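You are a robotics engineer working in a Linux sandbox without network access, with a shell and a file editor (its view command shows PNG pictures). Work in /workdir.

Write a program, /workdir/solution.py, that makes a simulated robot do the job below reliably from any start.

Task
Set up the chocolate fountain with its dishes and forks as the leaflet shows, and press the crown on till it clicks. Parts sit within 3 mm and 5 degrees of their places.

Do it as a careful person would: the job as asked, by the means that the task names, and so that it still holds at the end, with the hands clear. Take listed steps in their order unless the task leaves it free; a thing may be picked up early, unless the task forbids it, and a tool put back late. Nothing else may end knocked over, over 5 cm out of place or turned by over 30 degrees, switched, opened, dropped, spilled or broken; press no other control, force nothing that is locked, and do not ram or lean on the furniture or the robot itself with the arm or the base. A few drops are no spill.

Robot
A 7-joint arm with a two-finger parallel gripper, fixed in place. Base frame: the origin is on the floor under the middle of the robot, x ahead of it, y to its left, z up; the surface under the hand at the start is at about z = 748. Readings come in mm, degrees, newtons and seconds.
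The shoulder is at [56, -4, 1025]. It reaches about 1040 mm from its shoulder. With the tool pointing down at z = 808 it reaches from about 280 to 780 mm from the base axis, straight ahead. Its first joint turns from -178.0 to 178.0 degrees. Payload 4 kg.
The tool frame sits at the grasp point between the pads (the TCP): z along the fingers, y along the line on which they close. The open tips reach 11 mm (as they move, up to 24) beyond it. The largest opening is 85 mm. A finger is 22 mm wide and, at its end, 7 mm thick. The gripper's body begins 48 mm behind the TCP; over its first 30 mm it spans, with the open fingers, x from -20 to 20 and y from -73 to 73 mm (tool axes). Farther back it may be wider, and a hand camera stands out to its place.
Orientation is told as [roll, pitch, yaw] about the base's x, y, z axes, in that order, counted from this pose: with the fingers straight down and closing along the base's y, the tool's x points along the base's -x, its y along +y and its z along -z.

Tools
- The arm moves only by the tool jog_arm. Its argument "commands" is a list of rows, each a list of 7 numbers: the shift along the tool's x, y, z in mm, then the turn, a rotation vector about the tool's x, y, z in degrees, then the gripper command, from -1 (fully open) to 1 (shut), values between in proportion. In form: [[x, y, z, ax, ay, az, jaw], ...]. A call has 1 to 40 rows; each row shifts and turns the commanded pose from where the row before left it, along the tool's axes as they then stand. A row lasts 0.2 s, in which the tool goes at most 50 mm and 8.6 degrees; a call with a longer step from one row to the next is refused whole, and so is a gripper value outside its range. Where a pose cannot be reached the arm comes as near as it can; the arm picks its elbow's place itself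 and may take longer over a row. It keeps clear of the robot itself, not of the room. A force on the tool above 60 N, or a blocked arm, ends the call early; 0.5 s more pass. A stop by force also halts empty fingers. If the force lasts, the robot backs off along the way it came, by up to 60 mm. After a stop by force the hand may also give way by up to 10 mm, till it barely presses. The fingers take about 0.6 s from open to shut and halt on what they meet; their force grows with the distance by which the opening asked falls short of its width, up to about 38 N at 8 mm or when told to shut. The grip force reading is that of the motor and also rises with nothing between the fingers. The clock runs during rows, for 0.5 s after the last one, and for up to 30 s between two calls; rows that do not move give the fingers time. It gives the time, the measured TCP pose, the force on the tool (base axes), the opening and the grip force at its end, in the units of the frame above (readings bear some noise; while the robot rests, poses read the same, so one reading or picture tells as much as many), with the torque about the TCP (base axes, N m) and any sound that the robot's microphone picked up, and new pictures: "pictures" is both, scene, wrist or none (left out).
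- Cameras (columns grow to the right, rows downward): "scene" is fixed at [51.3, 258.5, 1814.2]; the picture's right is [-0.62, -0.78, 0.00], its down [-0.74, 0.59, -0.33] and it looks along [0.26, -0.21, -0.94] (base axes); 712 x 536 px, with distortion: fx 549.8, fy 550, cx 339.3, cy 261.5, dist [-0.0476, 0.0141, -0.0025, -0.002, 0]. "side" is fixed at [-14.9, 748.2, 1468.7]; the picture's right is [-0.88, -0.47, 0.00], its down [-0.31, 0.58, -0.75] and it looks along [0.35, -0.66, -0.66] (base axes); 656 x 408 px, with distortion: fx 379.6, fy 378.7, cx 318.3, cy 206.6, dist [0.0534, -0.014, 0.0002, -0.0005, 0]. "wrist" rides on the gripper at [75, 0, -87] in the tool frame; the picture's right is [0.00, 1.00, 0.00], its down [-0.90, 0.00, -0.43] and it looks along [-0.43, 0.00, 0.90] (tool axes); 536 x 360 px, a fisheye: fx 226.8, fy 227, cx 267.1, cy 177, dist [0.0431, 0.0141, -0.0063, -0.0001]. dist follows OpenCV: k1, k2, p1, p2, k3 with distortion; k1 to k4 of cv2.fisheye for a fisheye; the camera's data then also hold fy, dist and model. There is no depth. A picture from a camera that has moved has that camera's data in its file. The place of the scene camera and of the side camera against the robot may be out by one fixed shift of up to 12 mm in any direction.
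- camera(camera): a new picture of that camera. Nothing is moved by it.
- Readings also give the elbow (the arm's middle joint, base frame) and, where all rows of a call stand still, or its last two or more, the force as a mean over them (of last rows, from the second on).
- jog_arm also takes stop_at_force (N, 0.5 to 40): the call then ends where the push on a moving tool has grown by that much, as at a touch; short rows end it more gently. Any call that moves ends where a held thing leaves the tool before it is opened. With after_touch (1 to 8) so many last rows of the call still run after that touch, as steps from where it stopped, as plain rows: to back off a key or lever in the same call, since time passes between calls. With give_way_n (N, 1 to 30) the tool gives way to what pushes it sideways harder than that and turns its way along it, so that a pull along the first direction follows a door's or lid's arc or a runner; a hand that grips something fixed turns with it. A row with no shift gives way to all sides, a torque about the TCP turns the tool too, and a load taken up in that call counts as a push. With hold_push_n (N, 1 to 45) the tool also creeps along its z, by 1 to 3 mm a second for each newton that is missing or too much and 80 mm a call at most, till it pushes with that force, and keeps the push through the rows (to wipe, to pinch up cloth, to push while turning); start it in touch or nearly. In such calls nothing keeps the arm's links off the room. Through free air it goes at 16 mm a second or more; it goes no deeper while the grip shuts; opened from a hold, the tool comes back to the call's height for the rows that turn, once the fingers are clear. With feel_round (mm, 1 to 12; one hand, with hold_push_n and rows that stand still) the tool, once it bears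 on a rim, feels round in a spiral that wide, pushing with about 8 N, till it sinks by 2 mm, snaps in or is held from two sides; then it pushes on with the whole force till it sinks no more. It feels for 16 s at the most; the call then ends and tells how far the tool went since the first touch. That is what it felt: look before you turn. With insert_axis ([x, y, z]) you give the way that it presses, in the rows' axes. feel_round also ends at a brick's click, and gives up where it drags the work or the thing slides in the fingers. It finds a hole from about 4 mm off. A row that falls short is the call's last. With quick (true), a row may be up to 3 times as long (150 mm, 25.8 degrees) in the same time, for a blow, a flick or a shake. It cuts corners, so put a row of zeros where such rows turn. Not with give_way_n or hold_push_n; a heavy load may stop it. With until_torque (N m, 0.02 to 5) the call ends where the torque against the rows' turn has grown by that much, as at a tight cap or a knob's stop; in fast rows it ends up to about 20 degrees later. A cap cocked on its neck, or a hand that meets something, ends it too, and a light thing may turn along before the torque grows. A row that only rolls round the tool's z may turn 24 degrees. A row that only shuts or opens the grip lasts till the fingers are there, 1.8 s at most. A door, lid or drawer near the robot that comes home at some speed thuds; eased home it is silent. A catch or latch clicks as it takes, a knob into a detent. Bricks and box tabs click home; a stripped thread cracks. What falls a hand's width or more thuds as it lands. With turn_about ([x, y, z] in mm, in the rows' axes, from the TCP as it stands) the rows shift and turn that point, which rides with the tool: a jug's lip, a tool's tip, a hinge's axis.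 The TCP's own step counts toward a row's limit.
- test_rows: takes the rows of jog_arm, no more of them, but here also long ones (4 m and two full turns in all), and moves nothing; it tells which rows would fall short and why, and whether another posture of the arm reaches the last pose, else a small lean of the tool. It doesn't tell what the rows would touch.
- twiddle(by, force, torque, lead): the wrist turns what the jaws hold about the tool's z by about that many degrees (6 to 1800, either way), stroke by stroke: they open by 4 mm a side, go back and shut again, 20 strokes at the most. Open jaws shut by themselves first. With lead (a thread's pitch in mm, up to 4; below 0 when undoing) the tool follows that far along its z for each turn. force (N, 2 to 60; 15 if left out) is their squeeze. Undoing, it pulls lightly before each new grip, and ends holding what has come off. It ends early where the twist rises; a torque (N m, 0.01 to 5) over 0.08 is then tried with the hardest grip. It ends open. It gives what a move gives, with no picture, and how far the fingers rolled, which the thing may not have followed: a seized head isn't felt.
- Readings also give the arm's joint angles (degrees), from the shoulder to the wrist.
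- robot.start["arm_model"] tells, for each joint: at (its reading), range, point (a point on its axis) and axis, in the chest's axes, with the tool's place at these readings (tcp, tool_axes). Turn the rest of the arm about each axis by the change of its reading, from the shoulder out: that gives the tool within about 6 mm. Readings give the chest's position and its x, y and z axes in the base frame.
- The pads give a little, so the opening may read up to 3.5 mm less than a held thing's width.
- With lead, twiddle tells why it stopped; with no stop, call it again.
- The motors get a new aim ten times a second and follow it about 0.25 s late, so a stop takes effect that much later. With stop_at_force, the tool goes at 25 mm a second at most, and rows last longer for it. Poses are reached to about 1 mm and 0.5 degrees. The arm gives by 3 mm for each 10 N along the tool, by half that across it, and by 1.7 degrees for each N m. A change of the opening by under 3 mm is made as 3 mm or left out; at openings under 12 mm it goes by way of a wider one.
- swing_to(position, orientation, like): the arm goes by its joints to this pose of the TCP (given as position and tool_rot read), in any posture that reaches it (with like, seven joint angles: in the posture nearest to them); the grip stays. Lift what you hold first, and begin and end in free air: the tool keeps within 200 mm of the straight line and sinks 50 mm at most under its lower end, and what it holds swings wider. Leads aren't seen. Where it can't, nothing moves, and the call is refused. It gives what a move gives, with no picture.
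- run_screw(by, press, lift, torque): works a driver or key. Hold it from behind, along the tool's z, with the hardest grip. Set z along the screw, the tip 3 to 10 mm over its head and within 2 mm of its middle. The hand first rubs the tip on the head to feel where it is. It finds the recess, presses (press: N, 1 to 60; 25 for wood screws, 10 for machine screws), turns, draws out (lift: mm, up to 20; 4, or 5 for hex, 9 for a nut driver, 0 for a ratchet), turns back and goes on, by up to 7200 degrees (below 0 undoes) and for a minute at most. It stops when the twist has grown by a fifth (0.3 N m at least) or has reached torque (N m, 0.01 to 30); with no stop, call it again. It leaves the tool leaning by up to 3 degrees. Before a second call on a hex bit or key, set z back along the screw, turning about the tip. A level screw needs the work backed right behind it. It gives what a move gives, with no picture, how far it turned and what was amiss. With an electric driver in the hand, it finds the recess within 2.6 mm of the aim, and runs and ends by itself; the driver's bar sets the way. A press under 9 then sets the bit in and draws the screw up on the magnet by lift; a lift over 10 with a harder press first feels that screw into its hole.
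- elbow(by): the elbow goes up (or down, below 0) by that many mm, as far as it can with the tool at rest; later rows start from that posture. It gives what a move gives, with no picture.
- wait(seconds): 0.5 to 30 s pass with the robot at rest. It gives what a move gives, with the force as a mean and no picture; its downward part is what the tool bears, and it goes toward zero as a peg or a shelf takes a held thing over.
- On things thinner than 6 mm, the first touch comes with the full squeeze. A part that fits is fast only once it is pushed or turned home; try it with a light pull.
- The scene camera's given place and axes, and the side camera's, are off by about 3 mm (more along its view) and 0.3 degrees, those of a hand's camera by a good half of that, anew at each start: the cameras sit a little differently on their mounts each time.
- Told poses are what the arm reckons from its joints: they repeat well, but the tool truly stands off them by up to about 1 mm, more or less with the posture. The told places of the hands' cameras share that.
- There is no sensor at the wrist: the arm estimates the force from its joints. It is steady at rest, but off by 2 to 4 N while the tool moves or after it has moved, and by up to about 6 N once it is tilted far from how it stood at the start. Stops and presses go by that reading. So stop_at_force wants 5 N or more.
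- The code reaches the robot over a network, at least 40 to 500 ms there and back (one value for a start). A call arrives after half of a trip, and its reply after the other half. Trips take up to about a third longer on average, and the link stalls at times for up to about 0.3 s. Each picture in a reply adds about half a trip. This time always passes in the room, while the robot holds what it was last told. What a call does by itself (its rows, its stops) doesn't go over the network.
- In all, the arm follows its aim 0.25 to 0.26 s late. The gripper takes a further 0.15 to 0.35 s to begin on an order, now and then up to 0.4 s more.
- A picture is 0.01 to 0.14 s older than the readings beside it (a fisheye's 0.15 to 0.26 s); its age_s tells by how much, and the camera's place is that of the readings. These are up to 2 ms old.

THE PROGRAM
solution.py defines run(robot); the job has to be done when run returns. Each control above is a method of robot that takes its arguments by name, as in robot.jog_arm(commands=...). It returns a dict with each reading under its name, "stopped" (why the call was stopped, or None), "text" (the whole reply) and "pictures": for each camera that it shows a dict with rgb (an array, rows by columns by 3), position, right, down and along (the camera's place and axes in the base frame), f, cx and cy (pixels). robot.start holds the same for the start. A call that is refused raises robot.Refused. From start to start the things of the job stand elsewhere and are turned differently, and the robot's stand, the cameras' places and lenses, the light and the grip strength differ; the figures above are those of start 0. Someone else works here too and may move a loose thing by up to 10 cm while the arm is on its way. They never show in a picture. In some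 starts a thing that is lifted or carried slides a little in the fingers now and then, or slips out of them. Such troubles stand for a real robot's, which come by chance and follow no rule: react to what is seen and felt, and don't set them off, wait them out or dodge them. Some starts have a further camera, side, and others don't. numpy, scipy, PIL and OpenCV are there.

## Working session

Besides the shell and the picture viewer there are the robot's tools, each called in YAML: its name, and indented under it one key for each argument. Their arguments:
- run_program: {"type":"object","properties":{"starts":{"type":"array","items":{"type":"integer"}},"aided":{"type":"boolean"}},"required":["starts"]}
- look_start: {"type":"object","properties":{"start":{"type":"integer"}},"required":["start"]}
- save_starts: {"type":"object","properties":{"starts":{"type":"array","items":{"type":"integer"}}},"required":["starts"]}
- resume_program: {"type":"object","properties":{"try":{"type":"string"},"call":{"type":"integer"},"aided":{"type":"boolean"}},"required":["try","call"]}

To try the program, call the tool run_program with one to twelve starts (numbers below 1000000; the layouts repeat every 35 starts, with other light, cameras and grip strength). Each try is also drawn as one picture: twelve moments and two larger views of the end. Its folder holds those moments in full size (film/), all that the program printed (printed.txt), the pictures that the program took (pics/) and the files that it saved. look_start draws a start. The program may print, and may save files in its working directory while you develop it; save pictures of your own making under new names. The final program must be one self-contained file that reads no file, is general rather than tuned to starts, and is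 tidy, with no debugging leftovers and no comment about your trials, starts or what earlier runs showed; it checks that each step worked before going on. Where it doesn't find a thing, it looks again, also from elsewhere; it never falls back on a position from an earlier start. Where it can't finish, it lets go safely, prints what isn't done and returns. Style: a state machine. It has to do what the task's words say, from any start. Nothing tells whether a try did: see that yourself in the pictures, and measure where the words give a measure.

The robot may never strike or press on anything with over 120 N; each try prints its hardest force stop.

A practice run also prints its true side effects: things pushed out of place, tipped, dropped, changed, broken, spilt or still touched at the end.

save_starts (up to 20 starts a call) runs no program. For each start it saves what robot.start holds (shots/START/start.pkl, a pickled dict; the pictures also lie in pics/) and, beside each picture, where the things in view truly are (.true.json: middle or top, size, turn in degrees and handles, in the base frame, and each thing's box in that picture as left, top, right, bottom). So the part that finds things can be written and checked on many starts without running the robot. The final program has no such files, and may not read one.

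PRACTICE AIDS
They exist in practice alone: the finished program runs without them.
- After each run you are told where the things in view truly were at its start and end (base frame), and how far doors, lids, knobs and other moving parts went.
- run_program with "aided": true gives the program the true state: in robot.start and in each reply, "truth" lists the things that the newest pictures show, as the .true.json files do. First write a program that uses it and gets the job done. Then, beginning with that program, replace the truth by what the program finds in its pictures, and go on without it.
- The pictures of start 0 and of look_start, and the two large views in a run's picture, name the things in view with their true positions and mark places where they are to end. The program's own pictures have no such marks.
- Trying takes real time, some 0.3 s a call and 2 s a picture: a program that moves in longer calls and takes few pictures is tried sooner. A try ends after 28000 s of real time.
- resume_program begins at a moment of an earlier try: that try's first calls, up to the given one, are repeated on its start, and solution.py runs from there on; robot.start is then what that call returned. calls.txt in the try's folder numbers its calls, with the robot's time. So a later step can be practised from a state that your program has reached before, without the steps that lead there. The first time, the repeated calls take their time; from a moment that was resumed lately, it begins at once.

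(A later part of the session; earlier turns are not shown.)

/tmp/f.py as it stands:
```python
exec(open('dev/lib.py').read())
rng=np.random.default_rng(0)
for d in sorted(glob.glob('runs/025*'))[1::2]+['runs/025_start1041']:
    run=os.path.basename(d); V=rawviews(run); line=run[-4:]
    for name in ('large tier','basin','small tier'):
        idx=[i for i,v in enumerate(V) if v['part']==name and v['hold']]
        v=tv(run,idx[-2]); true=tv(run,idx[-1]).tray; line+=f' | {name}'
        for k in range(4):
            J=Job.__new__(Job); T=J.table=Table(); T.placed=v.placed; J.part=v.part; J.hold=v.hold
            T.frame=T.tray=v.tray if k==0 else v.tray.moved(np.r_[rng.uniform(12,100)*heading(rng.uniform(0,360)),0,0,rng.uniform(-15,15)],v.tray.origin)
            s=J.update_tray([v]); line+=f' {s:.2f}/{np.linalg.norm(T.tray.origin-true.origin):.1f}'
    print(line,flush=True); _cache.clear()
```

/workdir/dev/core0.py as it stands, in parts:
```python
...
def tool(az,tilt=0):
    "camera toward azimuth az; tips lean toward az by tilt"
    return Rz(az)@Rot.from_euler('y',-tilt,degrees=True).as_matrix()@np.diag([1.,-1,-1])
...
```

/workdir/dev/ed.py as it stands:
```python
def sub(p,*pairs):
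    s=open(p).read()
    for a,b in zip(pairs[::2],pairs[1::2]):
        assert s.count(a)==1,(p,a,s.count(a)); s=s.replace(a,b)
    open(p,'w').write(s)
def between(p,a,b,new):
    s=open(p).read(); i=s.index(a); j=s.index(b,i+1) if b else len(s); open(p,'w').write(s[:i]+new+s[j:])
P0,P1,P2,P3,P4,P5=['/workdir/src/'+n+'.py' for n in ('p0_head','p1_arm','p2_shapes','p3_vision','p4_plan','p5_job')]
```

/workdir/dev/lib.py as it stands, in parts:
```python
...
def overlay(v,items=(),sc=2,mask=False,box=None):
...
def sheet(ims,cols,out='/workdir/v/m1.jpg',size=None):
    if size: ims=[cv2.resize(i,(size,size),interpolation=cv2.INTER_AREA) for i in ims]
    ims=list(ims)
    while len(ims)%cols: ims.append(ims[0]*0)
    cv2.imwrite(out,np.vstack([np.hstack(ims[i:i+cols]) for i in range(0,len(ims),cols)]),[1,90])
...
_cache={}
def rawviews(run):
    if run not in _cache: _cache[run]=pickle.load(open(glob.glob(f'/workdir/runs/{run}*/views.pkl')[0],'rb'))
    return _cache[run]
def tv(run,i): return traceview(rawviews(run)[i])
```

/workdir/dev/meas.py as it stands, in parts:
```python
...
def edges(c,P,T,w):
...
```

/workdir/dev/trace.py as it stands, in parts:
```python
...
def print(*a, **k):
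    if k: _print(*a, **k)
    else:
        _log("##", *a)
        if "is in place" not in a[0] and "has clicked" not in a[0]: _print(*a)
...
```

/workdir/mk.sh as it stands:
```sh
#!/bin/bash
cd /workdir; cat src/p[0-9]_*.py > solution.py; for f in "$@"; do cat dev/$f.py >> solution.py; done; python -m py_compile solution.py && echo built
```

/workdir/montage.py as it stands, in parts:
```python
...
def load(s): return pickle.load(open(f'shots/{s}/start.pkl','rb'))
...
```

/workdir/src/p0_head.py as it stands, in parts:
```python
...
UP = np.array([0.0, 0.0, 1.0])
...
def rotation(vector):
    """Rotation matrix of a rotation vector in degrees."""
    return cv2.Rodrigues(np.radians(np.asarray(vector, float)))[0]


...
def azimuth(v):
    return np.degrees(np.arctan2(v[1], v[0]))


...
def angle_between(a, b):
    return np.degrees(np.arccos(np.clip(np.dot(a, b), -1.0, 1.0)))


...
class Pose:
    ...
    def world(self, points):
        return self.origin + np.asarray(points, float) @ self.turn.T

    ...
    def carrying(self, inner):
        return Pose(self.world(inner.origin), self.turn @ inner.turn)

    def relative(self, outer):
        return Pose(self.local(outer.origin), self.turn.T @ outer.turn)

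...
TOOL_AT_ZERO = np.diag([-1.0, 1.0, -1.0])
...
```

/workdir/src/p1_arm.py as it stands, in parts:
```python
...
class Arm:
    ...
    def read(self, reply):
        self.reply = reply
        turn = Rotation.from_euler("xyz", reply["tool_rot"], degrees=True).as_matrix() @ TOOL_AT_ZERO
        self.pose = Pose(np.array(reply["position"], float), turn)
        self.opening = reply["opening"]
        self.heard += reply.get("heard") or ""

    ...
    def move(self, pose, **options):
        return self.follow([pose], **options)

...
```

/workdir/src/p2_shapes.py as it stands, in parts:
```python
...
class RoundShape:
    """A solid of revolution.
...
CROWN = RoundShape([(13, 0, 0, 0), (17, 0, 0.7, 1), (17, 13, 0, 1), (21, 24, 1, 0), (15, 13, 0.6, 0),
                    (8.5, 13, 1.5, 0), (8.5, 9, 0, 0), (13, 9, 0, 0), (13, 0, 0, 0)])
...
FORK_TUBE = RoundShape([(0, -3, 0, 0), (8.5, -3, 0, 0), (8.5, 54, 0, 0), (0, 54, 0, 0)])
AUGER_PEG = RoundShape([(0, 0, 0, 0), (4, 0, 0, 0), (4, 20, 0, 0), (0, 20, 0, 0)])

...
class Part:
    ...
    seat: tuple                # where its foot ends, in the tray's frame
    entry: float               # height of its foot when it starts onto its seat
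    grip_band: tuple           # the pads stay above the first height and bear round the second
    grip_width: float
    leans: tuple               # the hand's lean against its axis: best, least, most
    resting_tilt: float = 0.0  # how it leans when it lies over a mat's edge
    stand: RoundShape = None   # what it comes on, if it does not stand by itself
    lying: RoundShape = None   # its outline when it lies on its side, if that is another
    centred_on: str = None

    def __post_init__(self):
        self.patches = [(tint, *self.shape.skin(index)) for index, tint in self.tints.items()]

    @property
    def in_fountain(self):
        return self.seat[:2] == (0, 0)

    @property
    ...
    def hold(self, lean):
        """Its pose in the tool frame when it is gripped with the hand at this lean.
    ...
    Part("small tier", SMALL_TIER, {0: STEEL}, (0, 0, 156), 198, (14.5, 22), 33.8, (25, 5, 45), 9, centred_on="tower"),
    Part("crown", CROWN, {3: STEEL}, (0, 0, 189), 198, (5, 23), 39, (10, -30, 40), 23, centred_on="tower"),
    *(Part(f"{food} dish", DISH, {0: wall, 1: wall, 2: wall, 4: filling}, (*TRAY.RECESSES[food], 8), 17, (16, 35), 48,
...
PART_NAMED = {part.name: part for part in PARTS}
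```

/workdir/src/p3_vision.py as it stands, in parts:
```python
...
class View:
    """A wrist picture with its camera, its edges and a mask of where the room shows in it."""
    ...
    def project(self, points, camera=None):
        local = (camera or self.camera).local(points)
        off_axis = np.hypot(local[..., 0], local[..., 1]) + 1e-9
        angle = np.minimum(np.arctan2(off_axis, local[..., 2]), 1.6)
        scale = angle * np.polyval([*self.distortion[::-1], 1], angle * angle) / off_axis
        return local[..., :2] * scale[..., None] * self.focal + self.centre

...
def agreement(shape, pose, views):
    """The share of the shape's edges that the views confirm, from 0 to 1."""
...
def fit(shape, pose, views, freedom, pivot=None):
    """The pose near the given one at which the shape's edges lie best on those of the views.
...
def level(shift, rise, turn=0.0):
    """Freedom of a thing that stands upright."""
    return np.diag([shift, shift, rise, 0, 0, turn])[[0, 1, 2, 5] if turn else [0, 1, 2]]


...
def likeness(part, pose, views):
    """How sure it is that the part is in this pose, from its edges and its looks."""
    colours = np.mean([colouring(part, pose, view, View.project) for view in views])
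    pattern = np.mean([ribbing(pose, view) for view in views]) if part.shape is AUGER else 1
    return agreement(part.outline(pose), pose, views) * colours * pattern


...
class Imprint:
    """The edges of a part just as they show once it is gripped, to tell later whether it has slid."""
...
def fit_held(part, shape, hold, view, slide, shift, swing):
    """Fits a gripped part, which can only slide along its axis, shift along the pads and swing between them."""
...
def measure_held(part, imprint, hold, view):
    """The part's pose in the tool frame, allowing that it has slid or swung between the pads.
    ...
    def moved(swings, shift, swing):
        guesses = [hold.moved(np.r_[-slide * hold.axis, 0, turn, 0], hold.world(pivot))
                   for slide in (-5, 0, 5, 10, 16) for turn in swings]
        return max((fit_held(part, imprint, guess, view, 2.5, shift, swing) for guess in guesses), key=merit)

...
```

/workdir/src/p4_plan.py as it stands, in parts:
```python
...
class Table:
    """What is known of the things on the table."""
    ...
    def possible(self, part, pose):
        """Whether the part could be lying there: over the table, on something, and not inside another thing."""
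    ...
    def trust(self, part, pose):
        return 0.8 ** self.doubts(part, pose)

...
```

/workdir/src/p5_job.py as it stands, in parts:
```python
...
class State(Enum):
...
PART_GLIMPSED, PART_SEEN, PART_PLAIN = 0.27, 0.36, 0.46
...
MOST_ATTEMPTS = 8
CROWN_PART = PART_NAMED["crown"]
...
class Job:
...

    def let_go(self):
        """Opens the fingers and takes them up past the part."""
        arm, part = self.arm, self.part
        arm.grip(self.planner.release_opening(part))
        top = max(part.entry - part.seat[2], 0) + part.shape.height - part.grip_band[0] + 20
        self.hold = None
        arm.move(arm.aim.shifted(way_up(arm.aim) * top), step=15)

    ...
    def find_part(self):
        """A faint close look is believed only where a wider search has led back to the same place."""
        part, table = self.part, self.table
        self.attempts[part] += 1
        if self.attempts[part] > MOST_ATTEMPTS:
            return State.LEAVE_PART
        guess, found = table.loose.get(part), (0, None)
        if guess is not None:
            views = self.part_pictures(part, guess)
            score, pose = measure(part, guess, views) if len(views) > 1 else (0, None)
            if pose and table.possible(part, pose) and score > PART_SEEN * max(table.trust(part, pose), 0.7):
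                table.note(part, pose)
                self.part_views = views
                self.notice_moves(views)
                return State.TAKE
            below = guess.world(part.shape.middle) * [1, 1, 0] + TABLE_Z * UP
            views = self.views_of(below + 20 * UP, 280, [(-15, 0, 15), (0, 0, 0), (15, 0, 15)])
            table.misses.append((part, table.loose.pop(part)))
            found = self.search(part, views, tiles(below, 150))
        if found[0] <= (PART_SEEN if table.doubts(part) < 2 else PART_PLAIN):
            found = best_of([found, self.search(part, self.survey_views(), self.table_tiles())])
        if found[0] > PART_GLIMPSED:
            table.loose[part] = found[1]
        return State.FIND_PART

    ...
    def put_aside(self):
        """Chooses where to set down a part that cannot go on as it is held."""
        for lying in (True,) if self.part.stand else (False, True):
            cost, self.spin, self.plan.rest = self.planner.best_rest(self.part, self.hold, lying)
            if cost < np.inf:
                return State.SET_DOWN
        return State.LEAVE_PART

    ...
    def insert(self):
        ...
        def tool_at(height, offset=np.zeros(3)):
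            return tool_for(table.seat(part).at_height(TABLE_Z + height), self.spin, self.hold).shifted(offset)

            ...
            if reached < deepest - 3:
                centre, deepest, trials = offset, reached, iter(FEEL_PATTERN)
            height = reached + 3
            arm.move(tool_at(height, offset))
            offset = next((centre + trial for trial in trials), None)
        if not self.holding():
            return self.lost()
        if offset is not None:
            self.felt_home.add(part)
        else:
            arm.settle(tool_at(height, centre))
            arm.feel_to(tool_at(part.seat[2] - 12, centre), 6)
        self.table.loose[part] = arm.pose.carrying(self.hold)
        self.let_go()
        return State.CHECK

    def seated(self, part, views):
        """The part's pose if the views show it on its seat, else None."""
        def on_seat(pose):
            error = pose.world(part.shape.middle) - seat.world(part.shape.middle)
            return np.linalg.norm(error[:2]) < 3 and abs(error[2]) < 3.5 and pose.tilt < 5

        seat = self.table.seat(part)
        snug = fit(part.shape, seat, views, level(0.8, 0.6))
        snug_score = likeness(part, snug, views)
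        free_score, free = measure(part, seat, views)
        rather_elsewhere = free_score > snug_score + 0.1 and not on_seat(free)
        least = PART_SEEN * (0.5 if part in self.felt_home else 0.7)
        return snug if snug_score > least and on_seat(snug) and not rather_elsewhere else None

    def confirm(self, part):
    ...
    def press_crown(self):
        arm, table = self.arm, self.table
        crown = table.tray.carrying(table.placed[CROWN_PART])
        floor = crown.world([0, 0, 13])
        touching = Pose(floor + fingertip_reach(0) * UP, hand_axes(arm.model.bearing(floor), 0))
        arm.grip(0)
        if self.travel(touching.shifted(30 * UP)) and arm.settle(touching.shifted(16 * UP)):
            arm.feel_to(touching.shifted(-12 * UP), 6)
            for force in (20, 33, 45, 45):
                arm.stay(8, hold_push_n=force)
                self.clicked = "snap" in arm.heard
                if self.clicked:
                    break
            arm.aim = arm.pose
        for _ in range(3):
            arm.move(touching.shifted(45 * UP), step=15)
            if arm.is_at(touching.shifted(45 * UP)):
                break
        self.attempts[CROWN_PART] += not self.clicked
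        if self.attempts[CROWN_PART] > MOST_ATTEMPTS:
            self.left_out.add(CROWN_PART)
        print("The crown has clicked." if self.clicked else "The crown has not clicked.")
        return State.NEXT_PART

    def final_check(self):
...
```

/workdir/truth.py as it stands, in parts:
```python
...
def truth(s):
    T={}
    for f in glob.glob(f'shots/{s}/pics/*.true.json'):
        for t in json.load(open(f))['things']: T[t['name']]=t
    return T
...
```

```bash
cd /workdir; n=$(grep -n "NEXT_PART crown -> FIND" runs/029_start2004/trace.txt | cut -d: -f1); sed -n "$n,$((n+50))p" runs/029_start2004/trace.txt | cut -c1-170; cat runs/028_start2004/pics/278_wrist.json | cut -c1-600; ls dev
```

```text
NEXT_PART crown -> FIND_PART t=399 call 211 cpu 103 J3 -12.4
  view 59 call 214
  view 60 call 217
  measure 0.52 [52. 53.] [-164.8 -469.6    3.8] tilt 0.0 ERR [0.  0.5 3.8] truetilt 0
FIND_PART crown -> TAKE t=409 call 217 cpu 104 J3 7.4
  plan Plan(lean=10, spin=np.float64(-52.5), opening=55, rest=None) [-52.5  10.   -0. ]
  elbow 220 [14.0, 25.8, 24.5, 95.1, -4.1, 54.3, -42.5] -> [14.0, 25.8, 24.5, 95.1, -4.1, 54.2, -42.5] dt 0.9 moved [0.  0.  0.2]
  view 61 call 222
  measure 0.51 [53. 53. 46.] [-164.9 -469.7    3.9] tilt 0.0 ERR [-0.   0.4  3.9] truetilt 0
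  jog 226 {'stop_at_force': 8} [-165.  -466.8   28.6] tilt 169.7 F [0.9, -0.3, 1.5] w 55.2  
  grip 38.8 44.9
  view 62 call 228
TAKE crown -> CARRY t=434 call 229 cpu 110 J3 20.6
  view 63 call 233
  held 0.45 foot change [ 0.5  0.2 -0.3] swing 0.1 ERR [ 0.4  0.4 -0. ] truetilt 0
  tray True 0.69 [327.9 383.2 748.6] 45.1 ERR [-0.3  0.8  0.6]
CARRY crown -> INSERT t=445 call 233 cpu 111 J3 -8.2
  jog 234 {'stop_at_force': 8} [ -2.7  -0.7 232.5] tilt 169.9 F [1.2, -0.4, -0.9] w 38.8  
  view 64 call 235
  held 0.43 foot change [ 0.4 -0.  -0.3] swing 0.2 ERR [ 0.6  0.7 -0.7] truetilt 0
  tray True 0.69 [328.1 383.1 748.6] 45.1 ERR [-0.2  0.8  0.6]
  jog 239 {'stop_at_force': 8} [ -3.5  -0.6 218. ] tilt 170.1 F [0.6, -0.4, 0.6] w 38.8 stopped in row 6: the force on the tool changed by as much a 
INSERT crown -> CHECK t=455 call 241 cpu 111 J3 -8.7
  view 65 call 244
  view 66 call 246
  tray True 0.70 [327.7 383.  748.1] 45.0 ERR [-0.5  0.7  0.1]
  measure 0.48 [47. 50.] [  0.6  -0.2 191. ] tilt 0.0 ERR [0.3 0.2 2. ] truetilt 0
  seated crown 0.46 [  0.4  -0.2 190.2] tilt 0.0 ERR [0.1 0.1 1.2] truetilt 0
CHECK crown -> NEXT_PART t=461 call 246 cpu 112 J3 -8.0
NEXT_PART crown -> PRESS_CROWN t=461 call 246 cpu 112 J3 -8.0
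  grip 0.0 35.9
  jog 250 {'stop_at_force': 6} [ -0.1  -0.2 225.7] tilt 179.8 F [-0.1, -0.9, -0.7] w 0.0 stopped in row 6: the force on the tool changed by as much a 
  jog 251 {'hold_push_n': 20} [  0.7  -0.1 224.3] tilt 179.6 F [-2.2, -3.7, 20.0] w 0.0  {'heard': 'snap'}
  SHORT [  0.3  -0.6 262. ] tilt 179.8 goal [  0.4  -0.2 273. ] tilt 180.0 [48.3, 23.8, -9.5, 83.4, 3.7, 73.1, -3.2] chest axes: [[1.0, 0.0, 0.0], [0.0, 1.0, 0.0], [0.0, 
## The crown has clicked.
PRESS_CROWN crown -> NEXT_PART t=473 call 253 cpu 112 J3 -9.7
NEXT_PART fudge dish -> FIND_PART t=473 call 253 cpu 112 J3 -9.7
  view 67 call 257
  view 68 call 259
  measure 0.78 [79. 77.] [-135.2 -267.8   13.3] tilt 0.0 ERR [0.6 0.  1.6] truetilt 0
FIND_PART fudge dish -> TAKE t=482 call 259 cpu 112 J3 -6.7
  plan Plan(lean=5, spin=np.float64(-7.5), opening=64, rest=None) [-7.5  5.  -0. ]
  view 69 call 262
  measure 0.77 [79. 76. 75.] [-135.3 -267.8   13.1] tilt 0.0 ERR [ 0.6 -0.   1.4] truetilt 0
  jog 266 {'stop_at_force': 8} [-136.2 -266.9   50.1] tilt 175.1 F [-2.4, 0.1, -0.3] w 64.0  
  grip 47.2 44.6
  view 70 call 268
TAKE fudge dish -> CARRY t=496 call 269 cpu 112 J3 7.7
  view 71 call 272
  held 0.74 foot change [ 0.   0.1 -0.2] swing 0.4 ERR [ 0.2  0.7 -0.3] truetilt 0
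  tray True 0.69 [328.8 382.7 748.2] 45.0 ERR [0.5 0.4 0.2]
{"position": [577.6, -110.4, 877.3], "right": [-0.7944, -0.6075, -0.0022], "down": [-0.5851, 0.764, 0.2717], "along": [-0.1634, 0.2172, -0.9624], "f": 226.8, "cx": 267.1, "cy": 177.0, "fy": 227.0, "dist": [0.0431, 0.0141, -0.0063, -0.0001], "model": "fisheye", "age_s": 0.194}
aid1.py
aid2.py
aug.py
aug2.py
aug3.py
augdata.py
cam0.py
chair.py
chair2.py
core0.py
cover.py
crop.py
data1.py
drop.py
ed.py
fell.py
held.pkl
heldeval.py
heldset.py
heldsum.py
leaf.py
lib.py
lying.py
margins.py
meas.py
mounts.pkl
moves.py
nm.py
plans.py
poses.pkl
rings.py
seg.sh
sum.py
sum2.py
surv.py
t1.py
t10.py
t2.py
t3.py
t4.py
t5.py
t6.py
t7.py
t8.py
t9.py
t_ik.py
takeview.py
trace.py
zoom.py
```

```bash
cd /workdir && cat > solution.py <<'EOF'
def run(robot):
    d = robot.camera(camera="wrist")
    print(d["position"], d["tool_rot"], d["opening"], d["gripper_force"], d["force"])
    for t in d.get("truth") or []:
        if "crown" in t["name"] or "tower" in t["name"]: print(t)
EOF
```

```text
(no output)
```

resume_program:
  try: "028_start2004"
  call: 243
  aided: true

```text
start 2004: the program crashed; ended at 448 s after 1 calls; force stops 0; side effects: fount crown is still touched; picture: runs/030_start2004/film.png
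truly, at the start (base frame, mm): chocolate fountain base middle [300.0, 354.0, 786.0], turned -45.0 degrees; fountain basin middle [105.0, 646.0, 775.0], turned -45.0 degrees; spiral auger middle [583.0, 212.0, 825.0], turned -45.0 degrees; fountain tower middle [519.0, 276.0, 828.0], turned -45.0 degrees; large fountain tier middle [93.0, 449.0, 776.0], turned -45.0 degrees; middle fountain tier middle [-19.0, 546.0, 775.0], turned -45.0 degrees; small fountain tier middle [222.0, 555.0, 773.0], turned -45.0 degrees; strawberry dish middle [468.0, 51.0, 780.0], turned -45.0 degrees; marshmallow dish middle [375.0, 144.0, 780.0], turned -45.0 degrees; banana dish middle [515.0, 4.0, 780.0], turned -45.0 degrees; fudge dish middle [421.0, 98.0, 780.0], turned -45.0 degrees; blue dipping fork middle [585.0, 75.0, 814.0], turned -45.0 degrees; green dipping fork middle [492.0, 168.0, 814.0], turned -45.0 degrees; orange dipping fork middle [445.0, 215.0, 814.0], turned -45.0 degrees; purple dipping fork middle [539.0, 122.0, 814.0], turned -45.0 degrees; fountain crown middle [544.0, -66.0, 760.0], turned 151.0 degrees
truly, at the end (base frame, mm): chocolate fountain base middle [300.0, 354.0, 786.0], turned -45.0 degrees; fountain basin middle [327.0, 382.0, 819.0], turned -83.0 degrees; spiral auger middle [327.0, 382.0, 873.0], turned -15.0 degrees; fountain tower middle [326.0, 381.0, 876.0], turned -1.0 degrees; large fountain tier middle [326.0, 381.0, 854.0], turned -74.0 degrees; middle fountain tier middle [326.0, 382.0, 886.0], turned -92.0 degrees; small fountain tier middle [326.0, 382.0, 917.0], turned -67.0 degrees; strawberry dish middle [468.0, 51.0, 780.0], turned -45.0 degrees; marshmallow dish middle [375.0, 144.0, 780.0], turned -45.0 degrees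; banana dish middle [515.0, 4.0, 780.0], turned -45.0 degrees; fudge dish middle [421.0, 98.0, 780.0], turned -45.0 degrees; blue dipping fork middle [585.0, 75.0, 814.0], turned -45.0 degrees; green dipping fork middle [492.0, 168.0, 814.0], turned -45.0 degrees; orange dipping fork middle [445.0, 215.0, 814.0], turned -45.0 degrees; purple dipping fork middle [539.0, 122.0, 814.0], turned -45.0 degrees; fountain crown middle [544.0, -66.0, 760.0], turned 149.0 degrees
Traceback (most recent call last):
  File "solution.py", line 3, in run
    print(d["position"], d["tool_rot"], d["opening"], d["gripper_force"], d["force"])
          ~^^^^^^^^^^^^
KeyError: 'position'
```

resume_program:
  try: "028_start2004"
  call: 250
  aided: true

```text
start 2004: the program crashed; ended at 463 s after 1 calls; force stops 0; side effects: fount crown is still touched; picture: runs/031_start2004/film.png
truly, at the start (base frame, mm): chocolate fountain base middle [300.0, 354.0, 786.0], turned -45.0 degrees; fountain basin middle [105.0, 646.0, 775.0], turned -45.0 degrees; spiral auger middle [583.0, 212.0, 825.0], turned -45.0 degrees; fountain tower middle [519.0, 276.0, 828.0], turned -45.0 degrees; large fountain tier middle [93.0, 449.0, 776.0], turned -45.0 degrees; middle fountain tier middle [-19.0, 546.0, 775.0], turned -45.0 degrees; small fountain tier middle [222.0, 555.0, 773.0], turned -45.0 degrees; strawberry dish middle [468.0, 51.0, 780.0], turned -45.0 degrees; marshmallow dish middle [375.0, 144.0, 780.0], turned -45.0 degrees; banana dish middle [515.0, 4.0, 780.0], turned -45.0 degrees; fudge dish middle [421.0, 98.0, 780.0], turned -45.0 degrees; blue dipping fork middle [585.0, 75.0, 814.0], turned -45.0 degrees; green dipping fork middle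 [492.0, 168.0, 814.0], turned -45.0 degrees; orange dipping fork middle [445.0, 215.0, 814.0], turned -45.0 degrees; purple dipping fork middle [539.0, 122.0, 814.0], turned -45.0 degrees; fountain crown middle [544.0, -66.0, 760.0], turned 151.0 degrees
truly, at the end (base frame, mm): chocolate fountain base middle [300.0, 354.0, 786.0], turned -45.0 degrees; fountain basin middle [327.0, 382.0, 819.0], turned -83.0 degrees; spiral auger middle [327.0, 382.0, 873.0], turned -15.0 degrees; fountain tower middle [326.0, 381.0, 876.0], turned -1.0 degrees; large fountain tier middle [326.0, 381.0, 854.0], turned -74.0 degrees; middle fountain tier middle [326.0, 382.0, 886.0], turned -92.0 degrees; small fountain tier middle [326.0, 382.0, 917.0], turned -67.0 degrees; strawberry dish middle [468.0, 51.0, 780.0], turned -45.0 degrees; marshmallow dish middle [375.0, 144.0, 780.0], turned -45.0 degrees; banana dish middle [515.0, 4.0, 780.0], turned -45.0 degrees; fudge dish middle [421.0, 98.0, 780.0], turned -45.0 degrees; blue dipping fork middle [585.0, 75.0, 814.0], turned -45.0 degrees; green dipping fork middle [492.0, 168.0, 814.0], turned -45.0 degrees; orange dipping fork middle [445.0, 215.0, 814.0], turned -45.0 degrees; purple dipping fork middle [539.0, 122.0, 814.0], turned -45.0 degrees; fountain crown middle [322.0, 377.0, 958.0], turned -105.0 degrees
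Traceback (most recent call last):
  File "solution.py", line 3, in run
    print(d["position"], d["tool_rot"], d["opening"], d["gripper_force"], d["force"])
          ~^^^^^^^^^^^^
KeyError: 'position'
```

```bash
cd /workdir && cat > solution.py <<'EOF'
import pickle
def run(robot):
    s = robot.start
    d = robot.jog_arm(commands=[[0,0,0,0,0,0,1]], pictures="wrist")
    print(d["position"], d["tool_rot"], d["opening"], d["gripper_force"], d["force"])
    pickle.dump(d, open("d.pkl","wb"))
    for t in d.get("truth") or []:
        if "crown" in t["name"] or "tower" in t["name"]: print({k:v for k,v in t.items() if k in ("name","centre","tilt","yaw","axis","top")})
EOF
```

```text
(no output)
```

resume_program:
  try: "028_start2004"
  call: 243
  aided: true

```text
start 2004: the program ran to its end; ended at 449 s after 1 calls; force stops 0; side effects: fount crown is still touched; picture: runs/032_start2004/film.png
truly, at the start (base frame, mm): chocolate fountain base middle [300.0, 354.0, 786.0], turned -45.0 degrees; fountain basin middle [105.0, 646.0, 775.0], turned -45.0 degrees; spiral auger middle [583.0, 212.0, 825.0], turned -45.0 degrees; fountain tower middle [519.0, 276.0, 828.0], turned -45.0 degrees; large fountain tier middle [93.0, 449.0, 776.0], turned -45.0 degrees; middle fountain tier middle [-19.0, 546.0, 775.0], turned -45.0 degrees; small fountain tier middle [222.0, 555.0, 773.0], turned -45.0 degrees; strawberry dish middle [468.0, 51.0, 780.0], turned -45.0 degrees; marshmallow dish middle [375.0, 144.0, 780.0], turned -45.0 degrees; banana dish middle [515.0, 4.0, 780.0], turned -45.0 degrees; fudge dish middle [421.0, 98.0, 780.0], turned -45.0 degrees; blue dipping fork middle [585.0, 75.0, 814.0], turned -45.0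 degrees; green dipping fork middle [492.0, 168.0, 814.0], turned -45.0 degrees; orange dipping fork middle [445.0, 215.0, 814.0], turned -45.0 degrees; purple dipping fork middle [539.0, 122.0, 814.0], turned -45.0 degrees; fountain crown middle [544.0, -66.0, 760.0], turned 151.0 degrees
truly, at the end (base frame, mm): chocolate fountain base middle [300.0, 354.0, 786.0], turned -45.0 degrees; fountain basin middle [327.0, 382.0, 819.0], turned -83.0 degrees; spiral auger middle [327.0, 382.0, 873.0], turned -15.0 degrees; fountain tower middle [326.0, 381.0, 876.0], turned -1.0 degrees; large fountain tier middle [326.0, 381.0, 854.0], turned -74.0 degrees; middle fountain tier middle [326.0, 382.0, 886.0], turned -92.0 degrees; small fountain tier middle [326.0, 382.0, 917.0], turned -67.0 degrees; strawberry dish middle [468.0, 51.0, 780.0], turned -45.0 degrees; marshmallow dish middle [375.0, 144.0, 780.0], turned -45.0 degrees; banana dish middle [515.0, 4.0, 780.0], turned -45.0 degrees; fudge dish middle [421.0, 98.0, 780.0], turned -45.0 degrees; blue dipping fork middle [585.0, 75.0, 814.0], turned -45.0 degrees; green dipping fork middle [492.0, 168.0, 814.0], turned -45.0 degrees; orange dipping fork middle [445.0, 215.0, 814.0], turned -45.0 degrees; purple dipping fork middle [539.0, 122.0, 814.0], turned -45.0 degrees; fountain crown middle [544.0, -66.0, 760.0], turned 149.0 degrees
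[542.1, -63.5, 778.3] [-0.1, 9.8, 127.3] 38.8 44.8 [0.6, -1.3, 0.5]
{'name': 'fountain tower', 'centre': [326.0, 381.0, 876.0], 'yaw': -1.0, 'tilt': 0}
{'name': 'fountain crown', 'centre': [544.0, -66.0, 760.0], 'yaw': 149.0, 'tilt': 1}
```

resume_program:
  try: "028_start2004"
  call: 250
  aided: true

```text
start 2004: the program ran to its end; ended at 464 s after 1 calls; force stops 0; side effects: fount crown is still touched; picture: runs/033_start2004/film.png
truly, at the start (base frame, mm): chocolate fountain base middle [300.0, 354.0, 786.0], turned -45.0 degrees; fountain basin middle [105.0, 646.0, 775.0], turned -45.0 degrees; spiral auger middle [583.0, 212.0, 825.0], turned -45.0 degrees; fountain tower middle [519.0, 276.0, 828.0], turned -45.0 degrees; large fountain tier middle [93.0, 449.0, 776.0], turned -45.0 degrees; middle fountain tier middle [-19.0, 546.0, 775.0], turned -45.0 degrees; small fountain tier middle [222.0, 555.0, 773.0], turned -45.0 degrees; strawberry dish middle [468.0, 51.0, 780.0], turned -45.0 degrees; marshmallow dish middle [375.0, 144.0, 780.0], turned -45.0 degrees; banana dish middle [515.0, 4.0, 780.0], turned -45.0 degrees; fudge dish middle [421.0, 98.0, 780.0], turned -45.0 degrees; blue dipping fork middle [585.0, 75.0, 814.0], turned -45.0 degrees; green dipping fork middle [492.0, 168.0, 814.0], turned -45.0 degrees; orange dipping fork middle [445.0, 215.0, 814.0], turned -45.0 degrees; purple dipping fork middle [539.0, 122.0, 814.0], turned -45.0 degrees; fountain crown middle [544.0, -66.0, 760.0], turned 151.0 degrees
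truly, at the end (base frame, mm): chocolate fountain base middle [300.0, 354.0, 786.0], turned -45.0 degrees; fountain basin middle [327.0, 382.0, 819.0], turned -83.0 degrees; spiral auger middle [327.0, 382.0, 873.0], turned -15.0 degrees; fountain tower middle [326.0, 381.0, 876.0], turned -1.0 degrees; large fountain tier middle [326.0, 381.0, 854.0], turned -74.0 degrees; middle fountain tier middle [326.0, 382.0, 886.0], turned -92.0 degrees; small fountain tier middle [326.0, 382.0, 917.0], turned -67.0 degrees; strawberry dish middle [468.0, 51.0, 780.0], turned -45.0 degrees; marshmallow dish middle [375.0, 144.0, 780.0], turned -45.0 degrees; banana dish middle [515.0, 4.0, 780.0], turned -45.0 degrees; fudge dish middle [421.0, 98.0, 780.0], turned -45.0 degrees; blue dipping fork middle [585.0, 75.0, 814.0], turned -45.0 degrees; green dipping fork middle [492.0, 168.0, 814.0], turned -45.0 degrees; orange dipping fork middle [445.0, 215.0, 814.0], turned -45.0 degrees; purple dipping fork middle [539.0, 122.0, 814.0], turned -45.0 degrees; fountain crown middle [322.0, 377.0, 958.0], turned -105.0 degrees
[325.5, 381.4, 985.8] [0.3, -7.8, -127.7] 38.8 45.0 [0.6, -1.4, 0.2]
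{'name': 'fountain tower', 'centre': [326.0, 381.0, 876.0], 'yaw': -1.0, 'tilt': 0}
{'name': 'fountain crown', 'centre': [322.0, 377.0, 958.0], 'yaw': -105.0, 'tilt': 7}
```

```bash
cd /workdir && ./mk.sh
```

```text
built
```

```bash
cd /workdir && cat > /tmp/ex.py <<'EOF'
import glob,re,collections
sc=collections.defaultdict(list)
for f in sorted(glob.glob('runs/0[12]*/trace.txt')):
    if f<'runs/015': continue
    L=open(f).read().split('\n'); n=0; zs=[]
    for i,l in enumerate(L):
        if 'stop_at_force' in l: n+=1
        m=re.match(r'  seated (.*?) (\d\.\d\d) ',l)
        if m and float(m[2])>0: sc[m[1].split()[-1] if 'tier' not in m[1] else m[1]].append(float(m[2]))
        if re.match(r'[A-Z_]+ .*->',l):
            if l.startswith('INSERT') and n>8:
                nxt=[x for x in L[i:i+16] if 'seated' in x]
                print(f.split('/')[1],l[:40],n,nxt[:1] and nxt[0][:90])
            n=0
import numpy as np
for k,v in sc.items(): print(k,len(v),np.percentile(v,[0,1,5,50]).round(2))
EOF
python /tmp/ex.py
```

```text
020_start219 INSERT blue fork -> CHECK t=1013 call 53 19   seated blue fork 0.57 [-52.2 107.8  17.3] tilt 0.0 ERR [-0.5 -1.   0.3] truetilt 1
024_start1024 INSERT middle tier -> CHECK t=491 call 2 19   seated middle tier 0.30 [ -1.3  -0.3 123.7] tilt 0.0 ERR [-1.  -0.4  0.5] truetilt 0
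basin 121 [0.48 0.48 0.49 0.54]
auger 116 [0.36 0.37 0.42 0.56]
tower 113 [0.36 0.38 0.41 0.47]
large tier 113 [0.36 0.37 0.4  0.47]
middle tier 113 [0.23 0.25 0.27 0.33]
small tier 112 [0.31 0.31 0.33 0.39]
crown 110 [0.38 0.38 0.39 0.45]
dish 964 [0.29 0.33 0.36 0.63]
fork 968 [0.18 0.19 0.27 0.52]
```

```bash
cd /workdir && cat > /tmp/fp.py <<'EOF'
exec(open('dev/lib.py').read())
# false-positive scores: each part's seat looked at before the part is there (views of the check of the part before it)
import collections
res=collections.defaultdict(list)
runs=[os.path.basename(d) for d in sorted(glob.glob('runs/02[5679]_*'))][int(sys.argv[1])::2]
for run in runs:
    V=rawviews(run)
    for prev,name in (('small tier','crown'),('middle tier','small tier'),('large tier','middle tier'),('tower','large tier'),('auger','tower'),('basin','auger')):
        idx=[i for i,v in enumerate(V) if v['part']==prev and prev in v['placed'] and v['hold'] is None]
        if len(idx)<2: continue
        views=[tv(run,i) for i in idx[-2:]]; w=views[-1]; part=PART_NAMED[name]
        T=Table(); T.tray=w.tray; T.placed=w.placed
        seat=T.seat(part); snug=fit(part.shape,seat,views,level(0.8,0.6)); res[name].append(likeness(part,snug,views))
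    _cache.clear()
for k,v in res.items(): print(k,len(v),np.percentile(v,[50,90,100]).round(2))
EOF
(timeout 560 python /tmp/fp.py 0 > /tmp/a.txt & timeout 560 python /tmp/fp.py 1 > /tmp/b.txt; wait); cat /tmp/a.txt /tmp/b.txt
```

```text
crown 19 [0.26 0.29 0.29]
small tier 19 [0.15 0.16 0.17]
middle tier 19 [0.15 0.16 0.17]
large tier 19 [0.11 0.13 0.14]
tower 19 [0.14 0.16 0.18]
auger 19 [0.04 0.05 0.06]
crown 18 [0.25 0.29 0.33]
small tier 18 [0.13 0.14 0.15]
middle tier 18 [0.15 0.16 0.18]
large tier 18 [0.11 0.13 0.14]
tower 18 [0.14 0.15 0.17]
auger 18 [0.04 0.06 0.08]
```

```bash
cd /workdir && cat > /tmp/fp.py <<'EOF'
exec(open('dev/lib.py').read())
import collections
res=collections.defaultdict(list)
runs=[os.path.basename(d) for d in sorted(glob.glob('runs/02[012579]_*')) if os.path.exists(d+'/views.pkl')][int(sys.argv[1])::2]
OUT=RoundShape([(13, 0, 0, 0), (17, 0, 0.7, 1), (17, 13, 0, 1), (21, 24, 1, 0), (15, 13, 0, 0),(8.5, 13, 0, 0), (8.5, 9, 0, 0), (13, 9, 0, 0), (13, 0, 0, 0)])
RIM=RoundShape([(13, 0, 0, 0), (17, 0, 0, 0), (17, 13, 0, 0), (21, 24, 1, 0), (15, 13, 0, 0),(8.5, 13, 0, 0), (8.5, 9, 0, 0), (13, 9, 0, 0), (13, 0, 0, 0)])
TOP=RoundShape([(8.5,0,0,0),(12.8,0,0,1),(12.8,8,1,0),(8.5,8,0,0),(8.5,0,0,0)])
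for run in runs:
    V=rawviews(run)
    for prev,tag in (('small tier','bare'),('crown','on')):
        idx=[i for i,v in enumerate(V) if v['part']==prev and prev in v['placed'] and v['hold'] is None]
        if len(idx)<2: continue
        views=[tv(run,i) for i in idx[:2]]; w=views[-1]; part=PART_NAMED['crown']
        t=w.truth.get('fountain crown')
        if tag=='on' and (not t or abs(t['centre'][2]-950)>5): continue
        T=Table(); T.tray=w.tray; T.placed=w.placed
        seat=T.seat(part); snug=fit(part.shape,seat,views,level(0.8,0.6))
        top=agreement(TOP,fit(TOP,seat,views,level(0.8,0.6)),views)
        l=likeness(part,snug,views)
        res[tag].append([l,agreement(OUT,snug,views),agreement(RIM,snug,views),top,l-top,agreement(RIM,snug,views)-top])
    _cache.clear()
for k,v in res.items(): print(k,len(v)); print(np.percentile(v,[0,10,50,90,100],axis=0).round(2))
EOF
(timeout 560 python /tmp/fp.py 0 > /tmp/a.txt 2>&1 & timeout 560 python /tmp/fp.py 1 > /tmp/b.txt 2>&1; wait); cat /tmp/a.txt /tmp/b.txt
```

```text
bare 31
[[ 0.21  0.11  0.07  0.47 -0.44 -0.54]
 [ 0.23  0.14  0.09  0.5  -0.36 -0.5 ]
 [ 0.26  0.18  0.12  0.56 -0.3  -0.43]
 [ 0.29  0.2   0.16  0.64 -0.25 -0.39]
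 [ 0.33  0.21  0.16  0.65 -0.22 -0.34]]
on 31
[[0.39 0.35 0.36 0.26 0.06 0.  ]
 [0.41 0.39 0.38 0.27 0.08 0.03]
 [0.46 0.44 0.43 0.32 0.13 0.12]
 [0.48 0.52 0.51 0.37 0.17 0.23]
 [0.55 0.54 0.55 0.4  0.2  0.24]]
bare 28
[[ 0.16  0.13  0.08  0.48 -0.4  -0.59]
 [ 0.2   0.14  0.1   0.5  -0.35 -0.49]
 [ 0.25  0.17  0.13  0.53 -0.29 -0.41]
 [ 0.3   0.21  0.18  0.63 -0.25 -0.35]
 [ 0.32  0.23  0.21  0.69 -0.21 -0.3 ]]
on 28
[[0.38 0.34 0.33 0.25 0.07 0.01]
 [0.41 0.38 0.38 0.28 0.1  0.04]
 [0.45 0.45 0.43 0.31 0.13 0.13]
 [0.48 0.49 0.49 0.35 0.17 0.19]
 [0.51 0.55 0.56 0.41 0.23 0.27]]
```

```bash
cd /workdir && for a in "020_start219:INSERT blue fork -> CHECK t=1013" "024_start1024:INSERT middle tier -> CHECK t=491"; do f=runs/${a%%:*}/trace.txt; n=$(grep -n "${a#*:}" $f | cut -d: -f1); sed -n "$((n-26)),$((n))p" $f | grep -v "^  view\|tray" | cut -c1-95 | sed -n '1,6p;18,30p'; done
```

```text
  held 0.41 foot change [-0.1 -0.   6.4] swing 0.0 ERR [0.1 0.1 6.9] truetilt 1
CARRY blue fork -> INSERT t=863 call 423 cpu 101 J3 -13.8
  jog 424 {'stop_at_force': 8} [-54.2 105.6 166.7] tilt 175.3 F [-2.1, 0.4, -1.4] w 12.8  
  held 0.41 foot change [-0.1 -0.   0. ] swing 0.0 ERR [0.1 0.6 6.8] truetilt 1
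  jog 427 {'stop_at_force': 8} [-53.3 107.1 112.2] tilt 174.9 F [0.5, -0.1, 0.0] w 12.8 stopped
  jog 433 {'stop_at_force': 8} [-53.  106.4 112.6] tilt 175.4 F [-2.1, 2.7, -0.3] w 12.8 stoppe
  jog 505 {'stop_at_force': 8} [-54.1 107.8 113.2] tilt 174.6 F [0.4, 0.2, -0.4] w 12.8 stopped
  jog 511 {'stop_at_force': 8} [-55.  106.9 117.9] tilt 175.3 F [-1.0, 0.0, -0.9] w 12.8 stoppe
  jog 517 {'stop_at_force': 8} [-54.6 106.4 115.7] tilt 175.2 F [0.3, 7.3, -5.5] w 12.8 stopped
  jog 523 {'stop_at_force': 8} [-53.5 106.1 112.2] tilt 175.0 F [-0.7, 2.3, 0.2] w 12.8 stopped
  jog 529 {'stop_at_force': 6} [-53.4 107.1 111.8] tilt 175.6 F [-0.4, 1.1, 0.0] w 12.8 stopped
INSERT blue fork -> CHECK t=1013 call 531 cpu 101 J3 -15.6
  held 0.29 foot change [ 0.3  0.  -0.4] swing 0.6 ERR [1.3 1.2 8.7] truetilt 7
CARRY middle tier -> INSERT t=398 call 203 cpu 94 J3 7.2
  jog 204 {'stop_at_force': 8} [ -6.5  -1.4 248.1] tilt 154.7 F [1.1, 1.6, 1.1] w 37.2  
  held 0.33 foot change [ 0.1 -0.1 -0.2] swing 0.3 ERR [1.1 2.2 7.5] truetilt 7
  jog 207 {'stop_at_force': 8} [ -6.3  -1.3 174. ] tilt 153.9 F [0.7, 1.7, 2.4] w 37.2 stopped 
  jog 213 {'stop_at_force': 8} [ -5.4  -1.7 173.6] tilt 153.5 F [2.0, 0.9, 0.4] w 37.2 stopped 
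  jog 262 {'stop_at_force': 8} [ -8.4   1.  173. ] tilt 153.6 F [1.2, 1.6, 1.5] w 37.2 stopped 
  jog 265 {'stop_at_force': 8} [ -9.5  -1.4 173.5] tilt 153.7 F [1.3, 2.6, 2.4] w 37.2 stopped 
  jog 268 {'stop_at_force': 8} [ -8.9  -2.7 173.6] tilt 153.9 F [0.9, 1.4, 1.3] w 37.2 stopped 
  jog 272 {'stop_at_force': 8} [ -7.   -3.6 173.3] tilt 153.8 F [0.4, 2.5, 1.2] w 37.2 stopped 
  jog 278 {'stop_at_force': 6} [ -6.8  -1.3 173.1] tilt 154.0 F [1.7, 0.4, 0.8] w 37.2 stopped 
INSERT middle tier -> CHECK t=491 call 280 cpu 95 J3 3.5
```

```bash
cd /workdir && python - <<'EOF'
exec(open('dev/ed.py').read())
sub(P2,"AUGER_PEG = RoundShape(","TOWER_TOP = RoundShape([(8.5, 0, 0, 0), (12.8, 0, 0, 1), (12.8, 8, 1, 0), (8.5, 8, 0, 0), (8.5, 0, 0, 0)])\nAUGER_PEG = RoundShape(")
sub(P2,"    centred_on: str = None\n","    bare_seat: RoundShape = None  # its seat without it, if that can be mistaken for it\n    centred_on: str = None\n")
sub(P2,'''(10, -30, 40), 23, centred_on="tower"),''','''(10, -30, 40), 23, bare_seat=TOWER_TOP,
         centred_on="tower"),''')
sub(P5,'''    def let_go(self):''','''    def only_bare_seat(self, part, pose, score, views):
        """Whether what looks like the part in this pose is more plainly its empty seat."""
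        seat, shape = self.table.seat(part), part.bare_seat
        if shape is None or np.linalg.norm(pose.origin - seat.origin) > 20:
            return False
        return agreement(shape, fit(shape, seat, views, level(0.8, 0.6)), views) > score + 0.07

    def let_go(self):''')
sub(P5,'''            if pose and table.possible(part, pose) and score > PART_SEEN * max(table.trust(part, pose), 0.7):
''','''            if (pose and table.possible(part, pose) and score > PART_SEEN * max(table.trust(part, pose), 0.7)
                    and not self.only_bare_seat(part, pose, score, views)):
''')
sub(P5,'''            self.felt_home.add(part)
        else:
''','''            self.felt_home.add(part)
        elif deepest > (part.entry + part.seat[2]) / 2:
            print(f"The {part.name} does not go onto its seat as it is held.")
            arm.move(tool_at(part.entry + 20, centre), step=10)
            return self.put_aside()
        else:
''')
sub(P5,'''        return snug if snug_score > least and on_seat(snug) and not rather_elsewhere else None
''','''        shown = snug_score > least and not self.only_bare_seat(part, snug, snug_score, views)
        return snug if shown and on_seat(snug) and not rather_elsewhere else None
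''')
sub(P5,'''        self.attempts[CROWN_PART] += not self.clicked
        if self.attempts[CROWN_PART] > MOST_ATTEMPTS:
            self.left_out.add(CROWN_PART)
        print("The crown has clicked." if self.clicked else "The crown has not clicked.")
        return State.NEXT_PART
''','''        if self.clicked:
            print("The crown has clicked.")
            return State.NEXT_PART
        print("The crown has not clicked.")
        self.part = CROWN_PART
        self.felt_home.discard(CROWN_PART)
        self.attempts[CROWN_PART] += 1
        return State.CHECK if self.attempts[CROWN_PART] <= MOST_ATTEMPTS else State.LEAVE_PART
''')
EOF
grep -n "resting_tilt: float" -B8 -A6 src/p2_shapes.py; cat dev/drop.py
```

```text
202-    name: str
203-    shape: RoundShape
204-    tints: dict                # colour of the surface that begins at each of these profile corners
205-    seat: tuple                # where its foot ends, in the tray's frame
206-    entry: float               # height of its foot when it starts onto its seat
207-    grip_band: tuple           # the pads stay above the first height and bear round the second
208-    grip_width: float
209-    leans: tuple               # the hand's lean against its axis: best, least, most
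210:    resting_tilt: float = 0.0  # how it leans when it lies over a mat's edge
211-    stand: RoundShape = None   # what it comes on, if it does not stand by itself
212-    lying: RoundShape = None   # its outline when it lies on its side, if that is another
213-    bare_seat: RoundShape = None  # its seat without it, if that can be mistaken for it
214-    centred_on: str = None
215-
216-    def __post_init__(self):

# ---- development: lets parts fall on purpose, to practise the recovery
_armed = {}
_init3 = Job.__init__
def _init4(self, robot):
    _init3(self, robot)
    rng = np.random.default_rng(int(robot.start["pictures"]["wrist"]["rgb"].sum()) % 100000)
    for group in _GROUPS:
        _armed[PARTS[rng.choice(group)]] = rng.uniform(0.1, 0.65)
    _log("## armed", {p.name: round(float(f), 2) for p, f in _armed.items()})
Job.__init__ = _init4
_GROUPS = [[0, 1, 2], [3, 4, 5], [6, 7, 8, 9, 10, 11]]
_follow0 = Arm.follow
def _follow1(self, poses, *a, **o):
    job = _J[0]
    if job.hold is not None and job.part in _armed and len(poses) > 3:
        n = int(_armed.pop(job.part) * len(poses))
        if n: _follow0(self, poses[:n], *a, **o)
        _print("DROP", job.part.name, _fmt(self.pose.carrying(job.hold))); _log("## DROP", job.part.name, _fmt(self.pose.carrying(job.hold)))
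        self.grip(job.part.grip_width + 14); self.stay(4); self.grip(0); self.stay(4)
        return False
    return _follow0(self, poses, *a, **o)
Arm.follow = _follow1
```

```bash
cd /workdir && python - <<'EOF'
exec(open('dev/ed.py').read())
sub(P2,"""    name: str
    shape: RoundShape
    tints: dict                # colour""","""    name: str
    shape: RoundShape
    tints: dict                # colour""")
sub(P2,"    bare_seat: RoundShape = None  # its seat without it, if that can be mistaken for it\n","    bare: RoundShape = None    # its empty seat, if that can be mistaken for it\n")
sub(P2,'''23, bare_seat=TOWER_TOP,
         centred_on="tower"),''','''23, bare=TOWER_TOP, centred_on="tower"),''')
sub(P5,"part.bare_seat","part.bare")
EOF
cat > /tmp/h.py <<'EOF'
exec(open('dev/lib.py').read())
mount=rawviews('029_start2004')[62]['mount']
def vw(r):
    d=pickle.load(open(f'runs/{r}_start2004/d.pkl','rb'))
    R=Rotation.from_euler('xyz',d['tool_rot'],degrees=True).as_matrix()@TOOL_AT_ZERO
    w=View(d['pictures']['wrist'],Pose(np.array(d['position']),R),d['opening'],mount); w.raw=d['pictures']['wrist']['rgb']; return w
a,b=vw('032'),vw('033'); part=PART_NAMED['crown']
p=Pose(np.array([544,-66,748.]),rotation([0,0,azimuth(-a.tool.turn[:,0])])); hold=a.tool.relative(p); hold.origin[1]=0
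imp=Imprint(CROWN,a.tool.carrying(hold),a); print('imprint pts',len(imp.edges[0]),agreement(CROWN,p,[a]))
s,h=measure_held(part,imp,hold,b); q=b.tool.carrying(h); print('found',round(s,2),q.world(CROWN.middle),round(q.tilt,1),'swing',angle_between(h.axis,hold.axis))
piv=23*UP; res=[]
for shape,n in ((imp,'imprint'),(CROWN,'model')):
  res=[]
  for slide in (0,5,10,14):
    for turn in (-32,-25,-18,-10,0,10,18,25,32):
        g=hold.moved(np.r_[-slide*hold.axis,0,turn,0],hold.world(piv)); s,h=fit_held(part,shape,g,b,2.5,1.75,3.5); q=b.tool.carrying(h)
        res.append((round(s,2),q.world(CROWN.middle).round(1).tolist(),round(q.tilt,1),round(angle_between(h.axis,hold.axis),1),(h.world(piv)-hold.world(piv)).round(1).tolist(),q))
  res.sort(key=lambda r:-r[0]); print(n)
  for r in res[:7]: print('  ',r[:5])
sheet([overlay(a,[(CROWN,p)],4,box=(a.project(p.world(CROWN.middle)),60)),overlay(b,[],4,box=(b.project(res[0][5].world(CROWN.middle)),60)),overlay(b,[(CROWN,res[0][5])],4,box=(b.project(res[0][5].world(CROWN.middle)),60))],3)
EOF
python /tmp/h.py
```

```text
imprint pts 63 0.32453726429799873
found 0.52 [324.57 380.05 962.55] 7.6 swing 9.989683003113054
imprint
   (0.53, [322.2, 377.3, 957.3], np.float64(6.5), np.float64(11.1), [-3.5, -0.2, 10.2])
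   (0.52, [323.7, 379.0, 961.0], np.float64(8.8), np.float64(8.8), [-1.2, -0.1, 6.2])
   (0.52, [324.1, 379.5, 961.7], np.float64(7.7), np.float64(9.9), [-0.9, -0.1, 5.5])
   (0.52, [324.3, 379.7, 962.0], np.float64(7.2), np.float64(10.4), [-0.8, -0.1, 5.2])
   (0.52, [322.5, 377.6, 957.9], np.float64(6.9), np.float64(10.7), [-3.1, -0.2, 9.6])
   (0.52, [322.0, 377.0, 957.1], np.float64(7.4), np.float64(10.2), [-3.6, -0.2, 10.5])
   (0.51, [324.4, 379.8, 962.3], np.float64(8.6), np.float64(9.0), [-0.5, -0.0, 4.8])
model
   (0.54, [324.4, 379.9, 963.9], np.float64(9.2), np.float64(8.4), [-0.5, -0.0, 3.2])
   (0.54, [325.7, 381.4, 964.1], np.float64(4.3), np.float64(13.3), [0.5, 0.0, 2.8])
   (0.53, [324.2, 379.6, 963.5], np.float64(10.0), np.float64(7.6), [-0.6, -0.0, 3.6])
   (0.53, [323.9, 379.3, 963.1], np.float64(10.4), np.float64(7.2), [-0.9, -0.0, 4.2])
   (0.53, [324.1, 379.5, 963.4], np.float64(9.6), np.float64(8.0), [-0.8, -0.0, 3.8])
   (0.53, [324.8, 380.3, 962.7], np.float64(5.6), np.float64(12.1), [-0.5, 0.0, 4.4])
   (0.51, [323.3, 378.3, 960.3], np.float64(8.1), np.float64(9.5), [-2.1, 0.0, 7.0])
```

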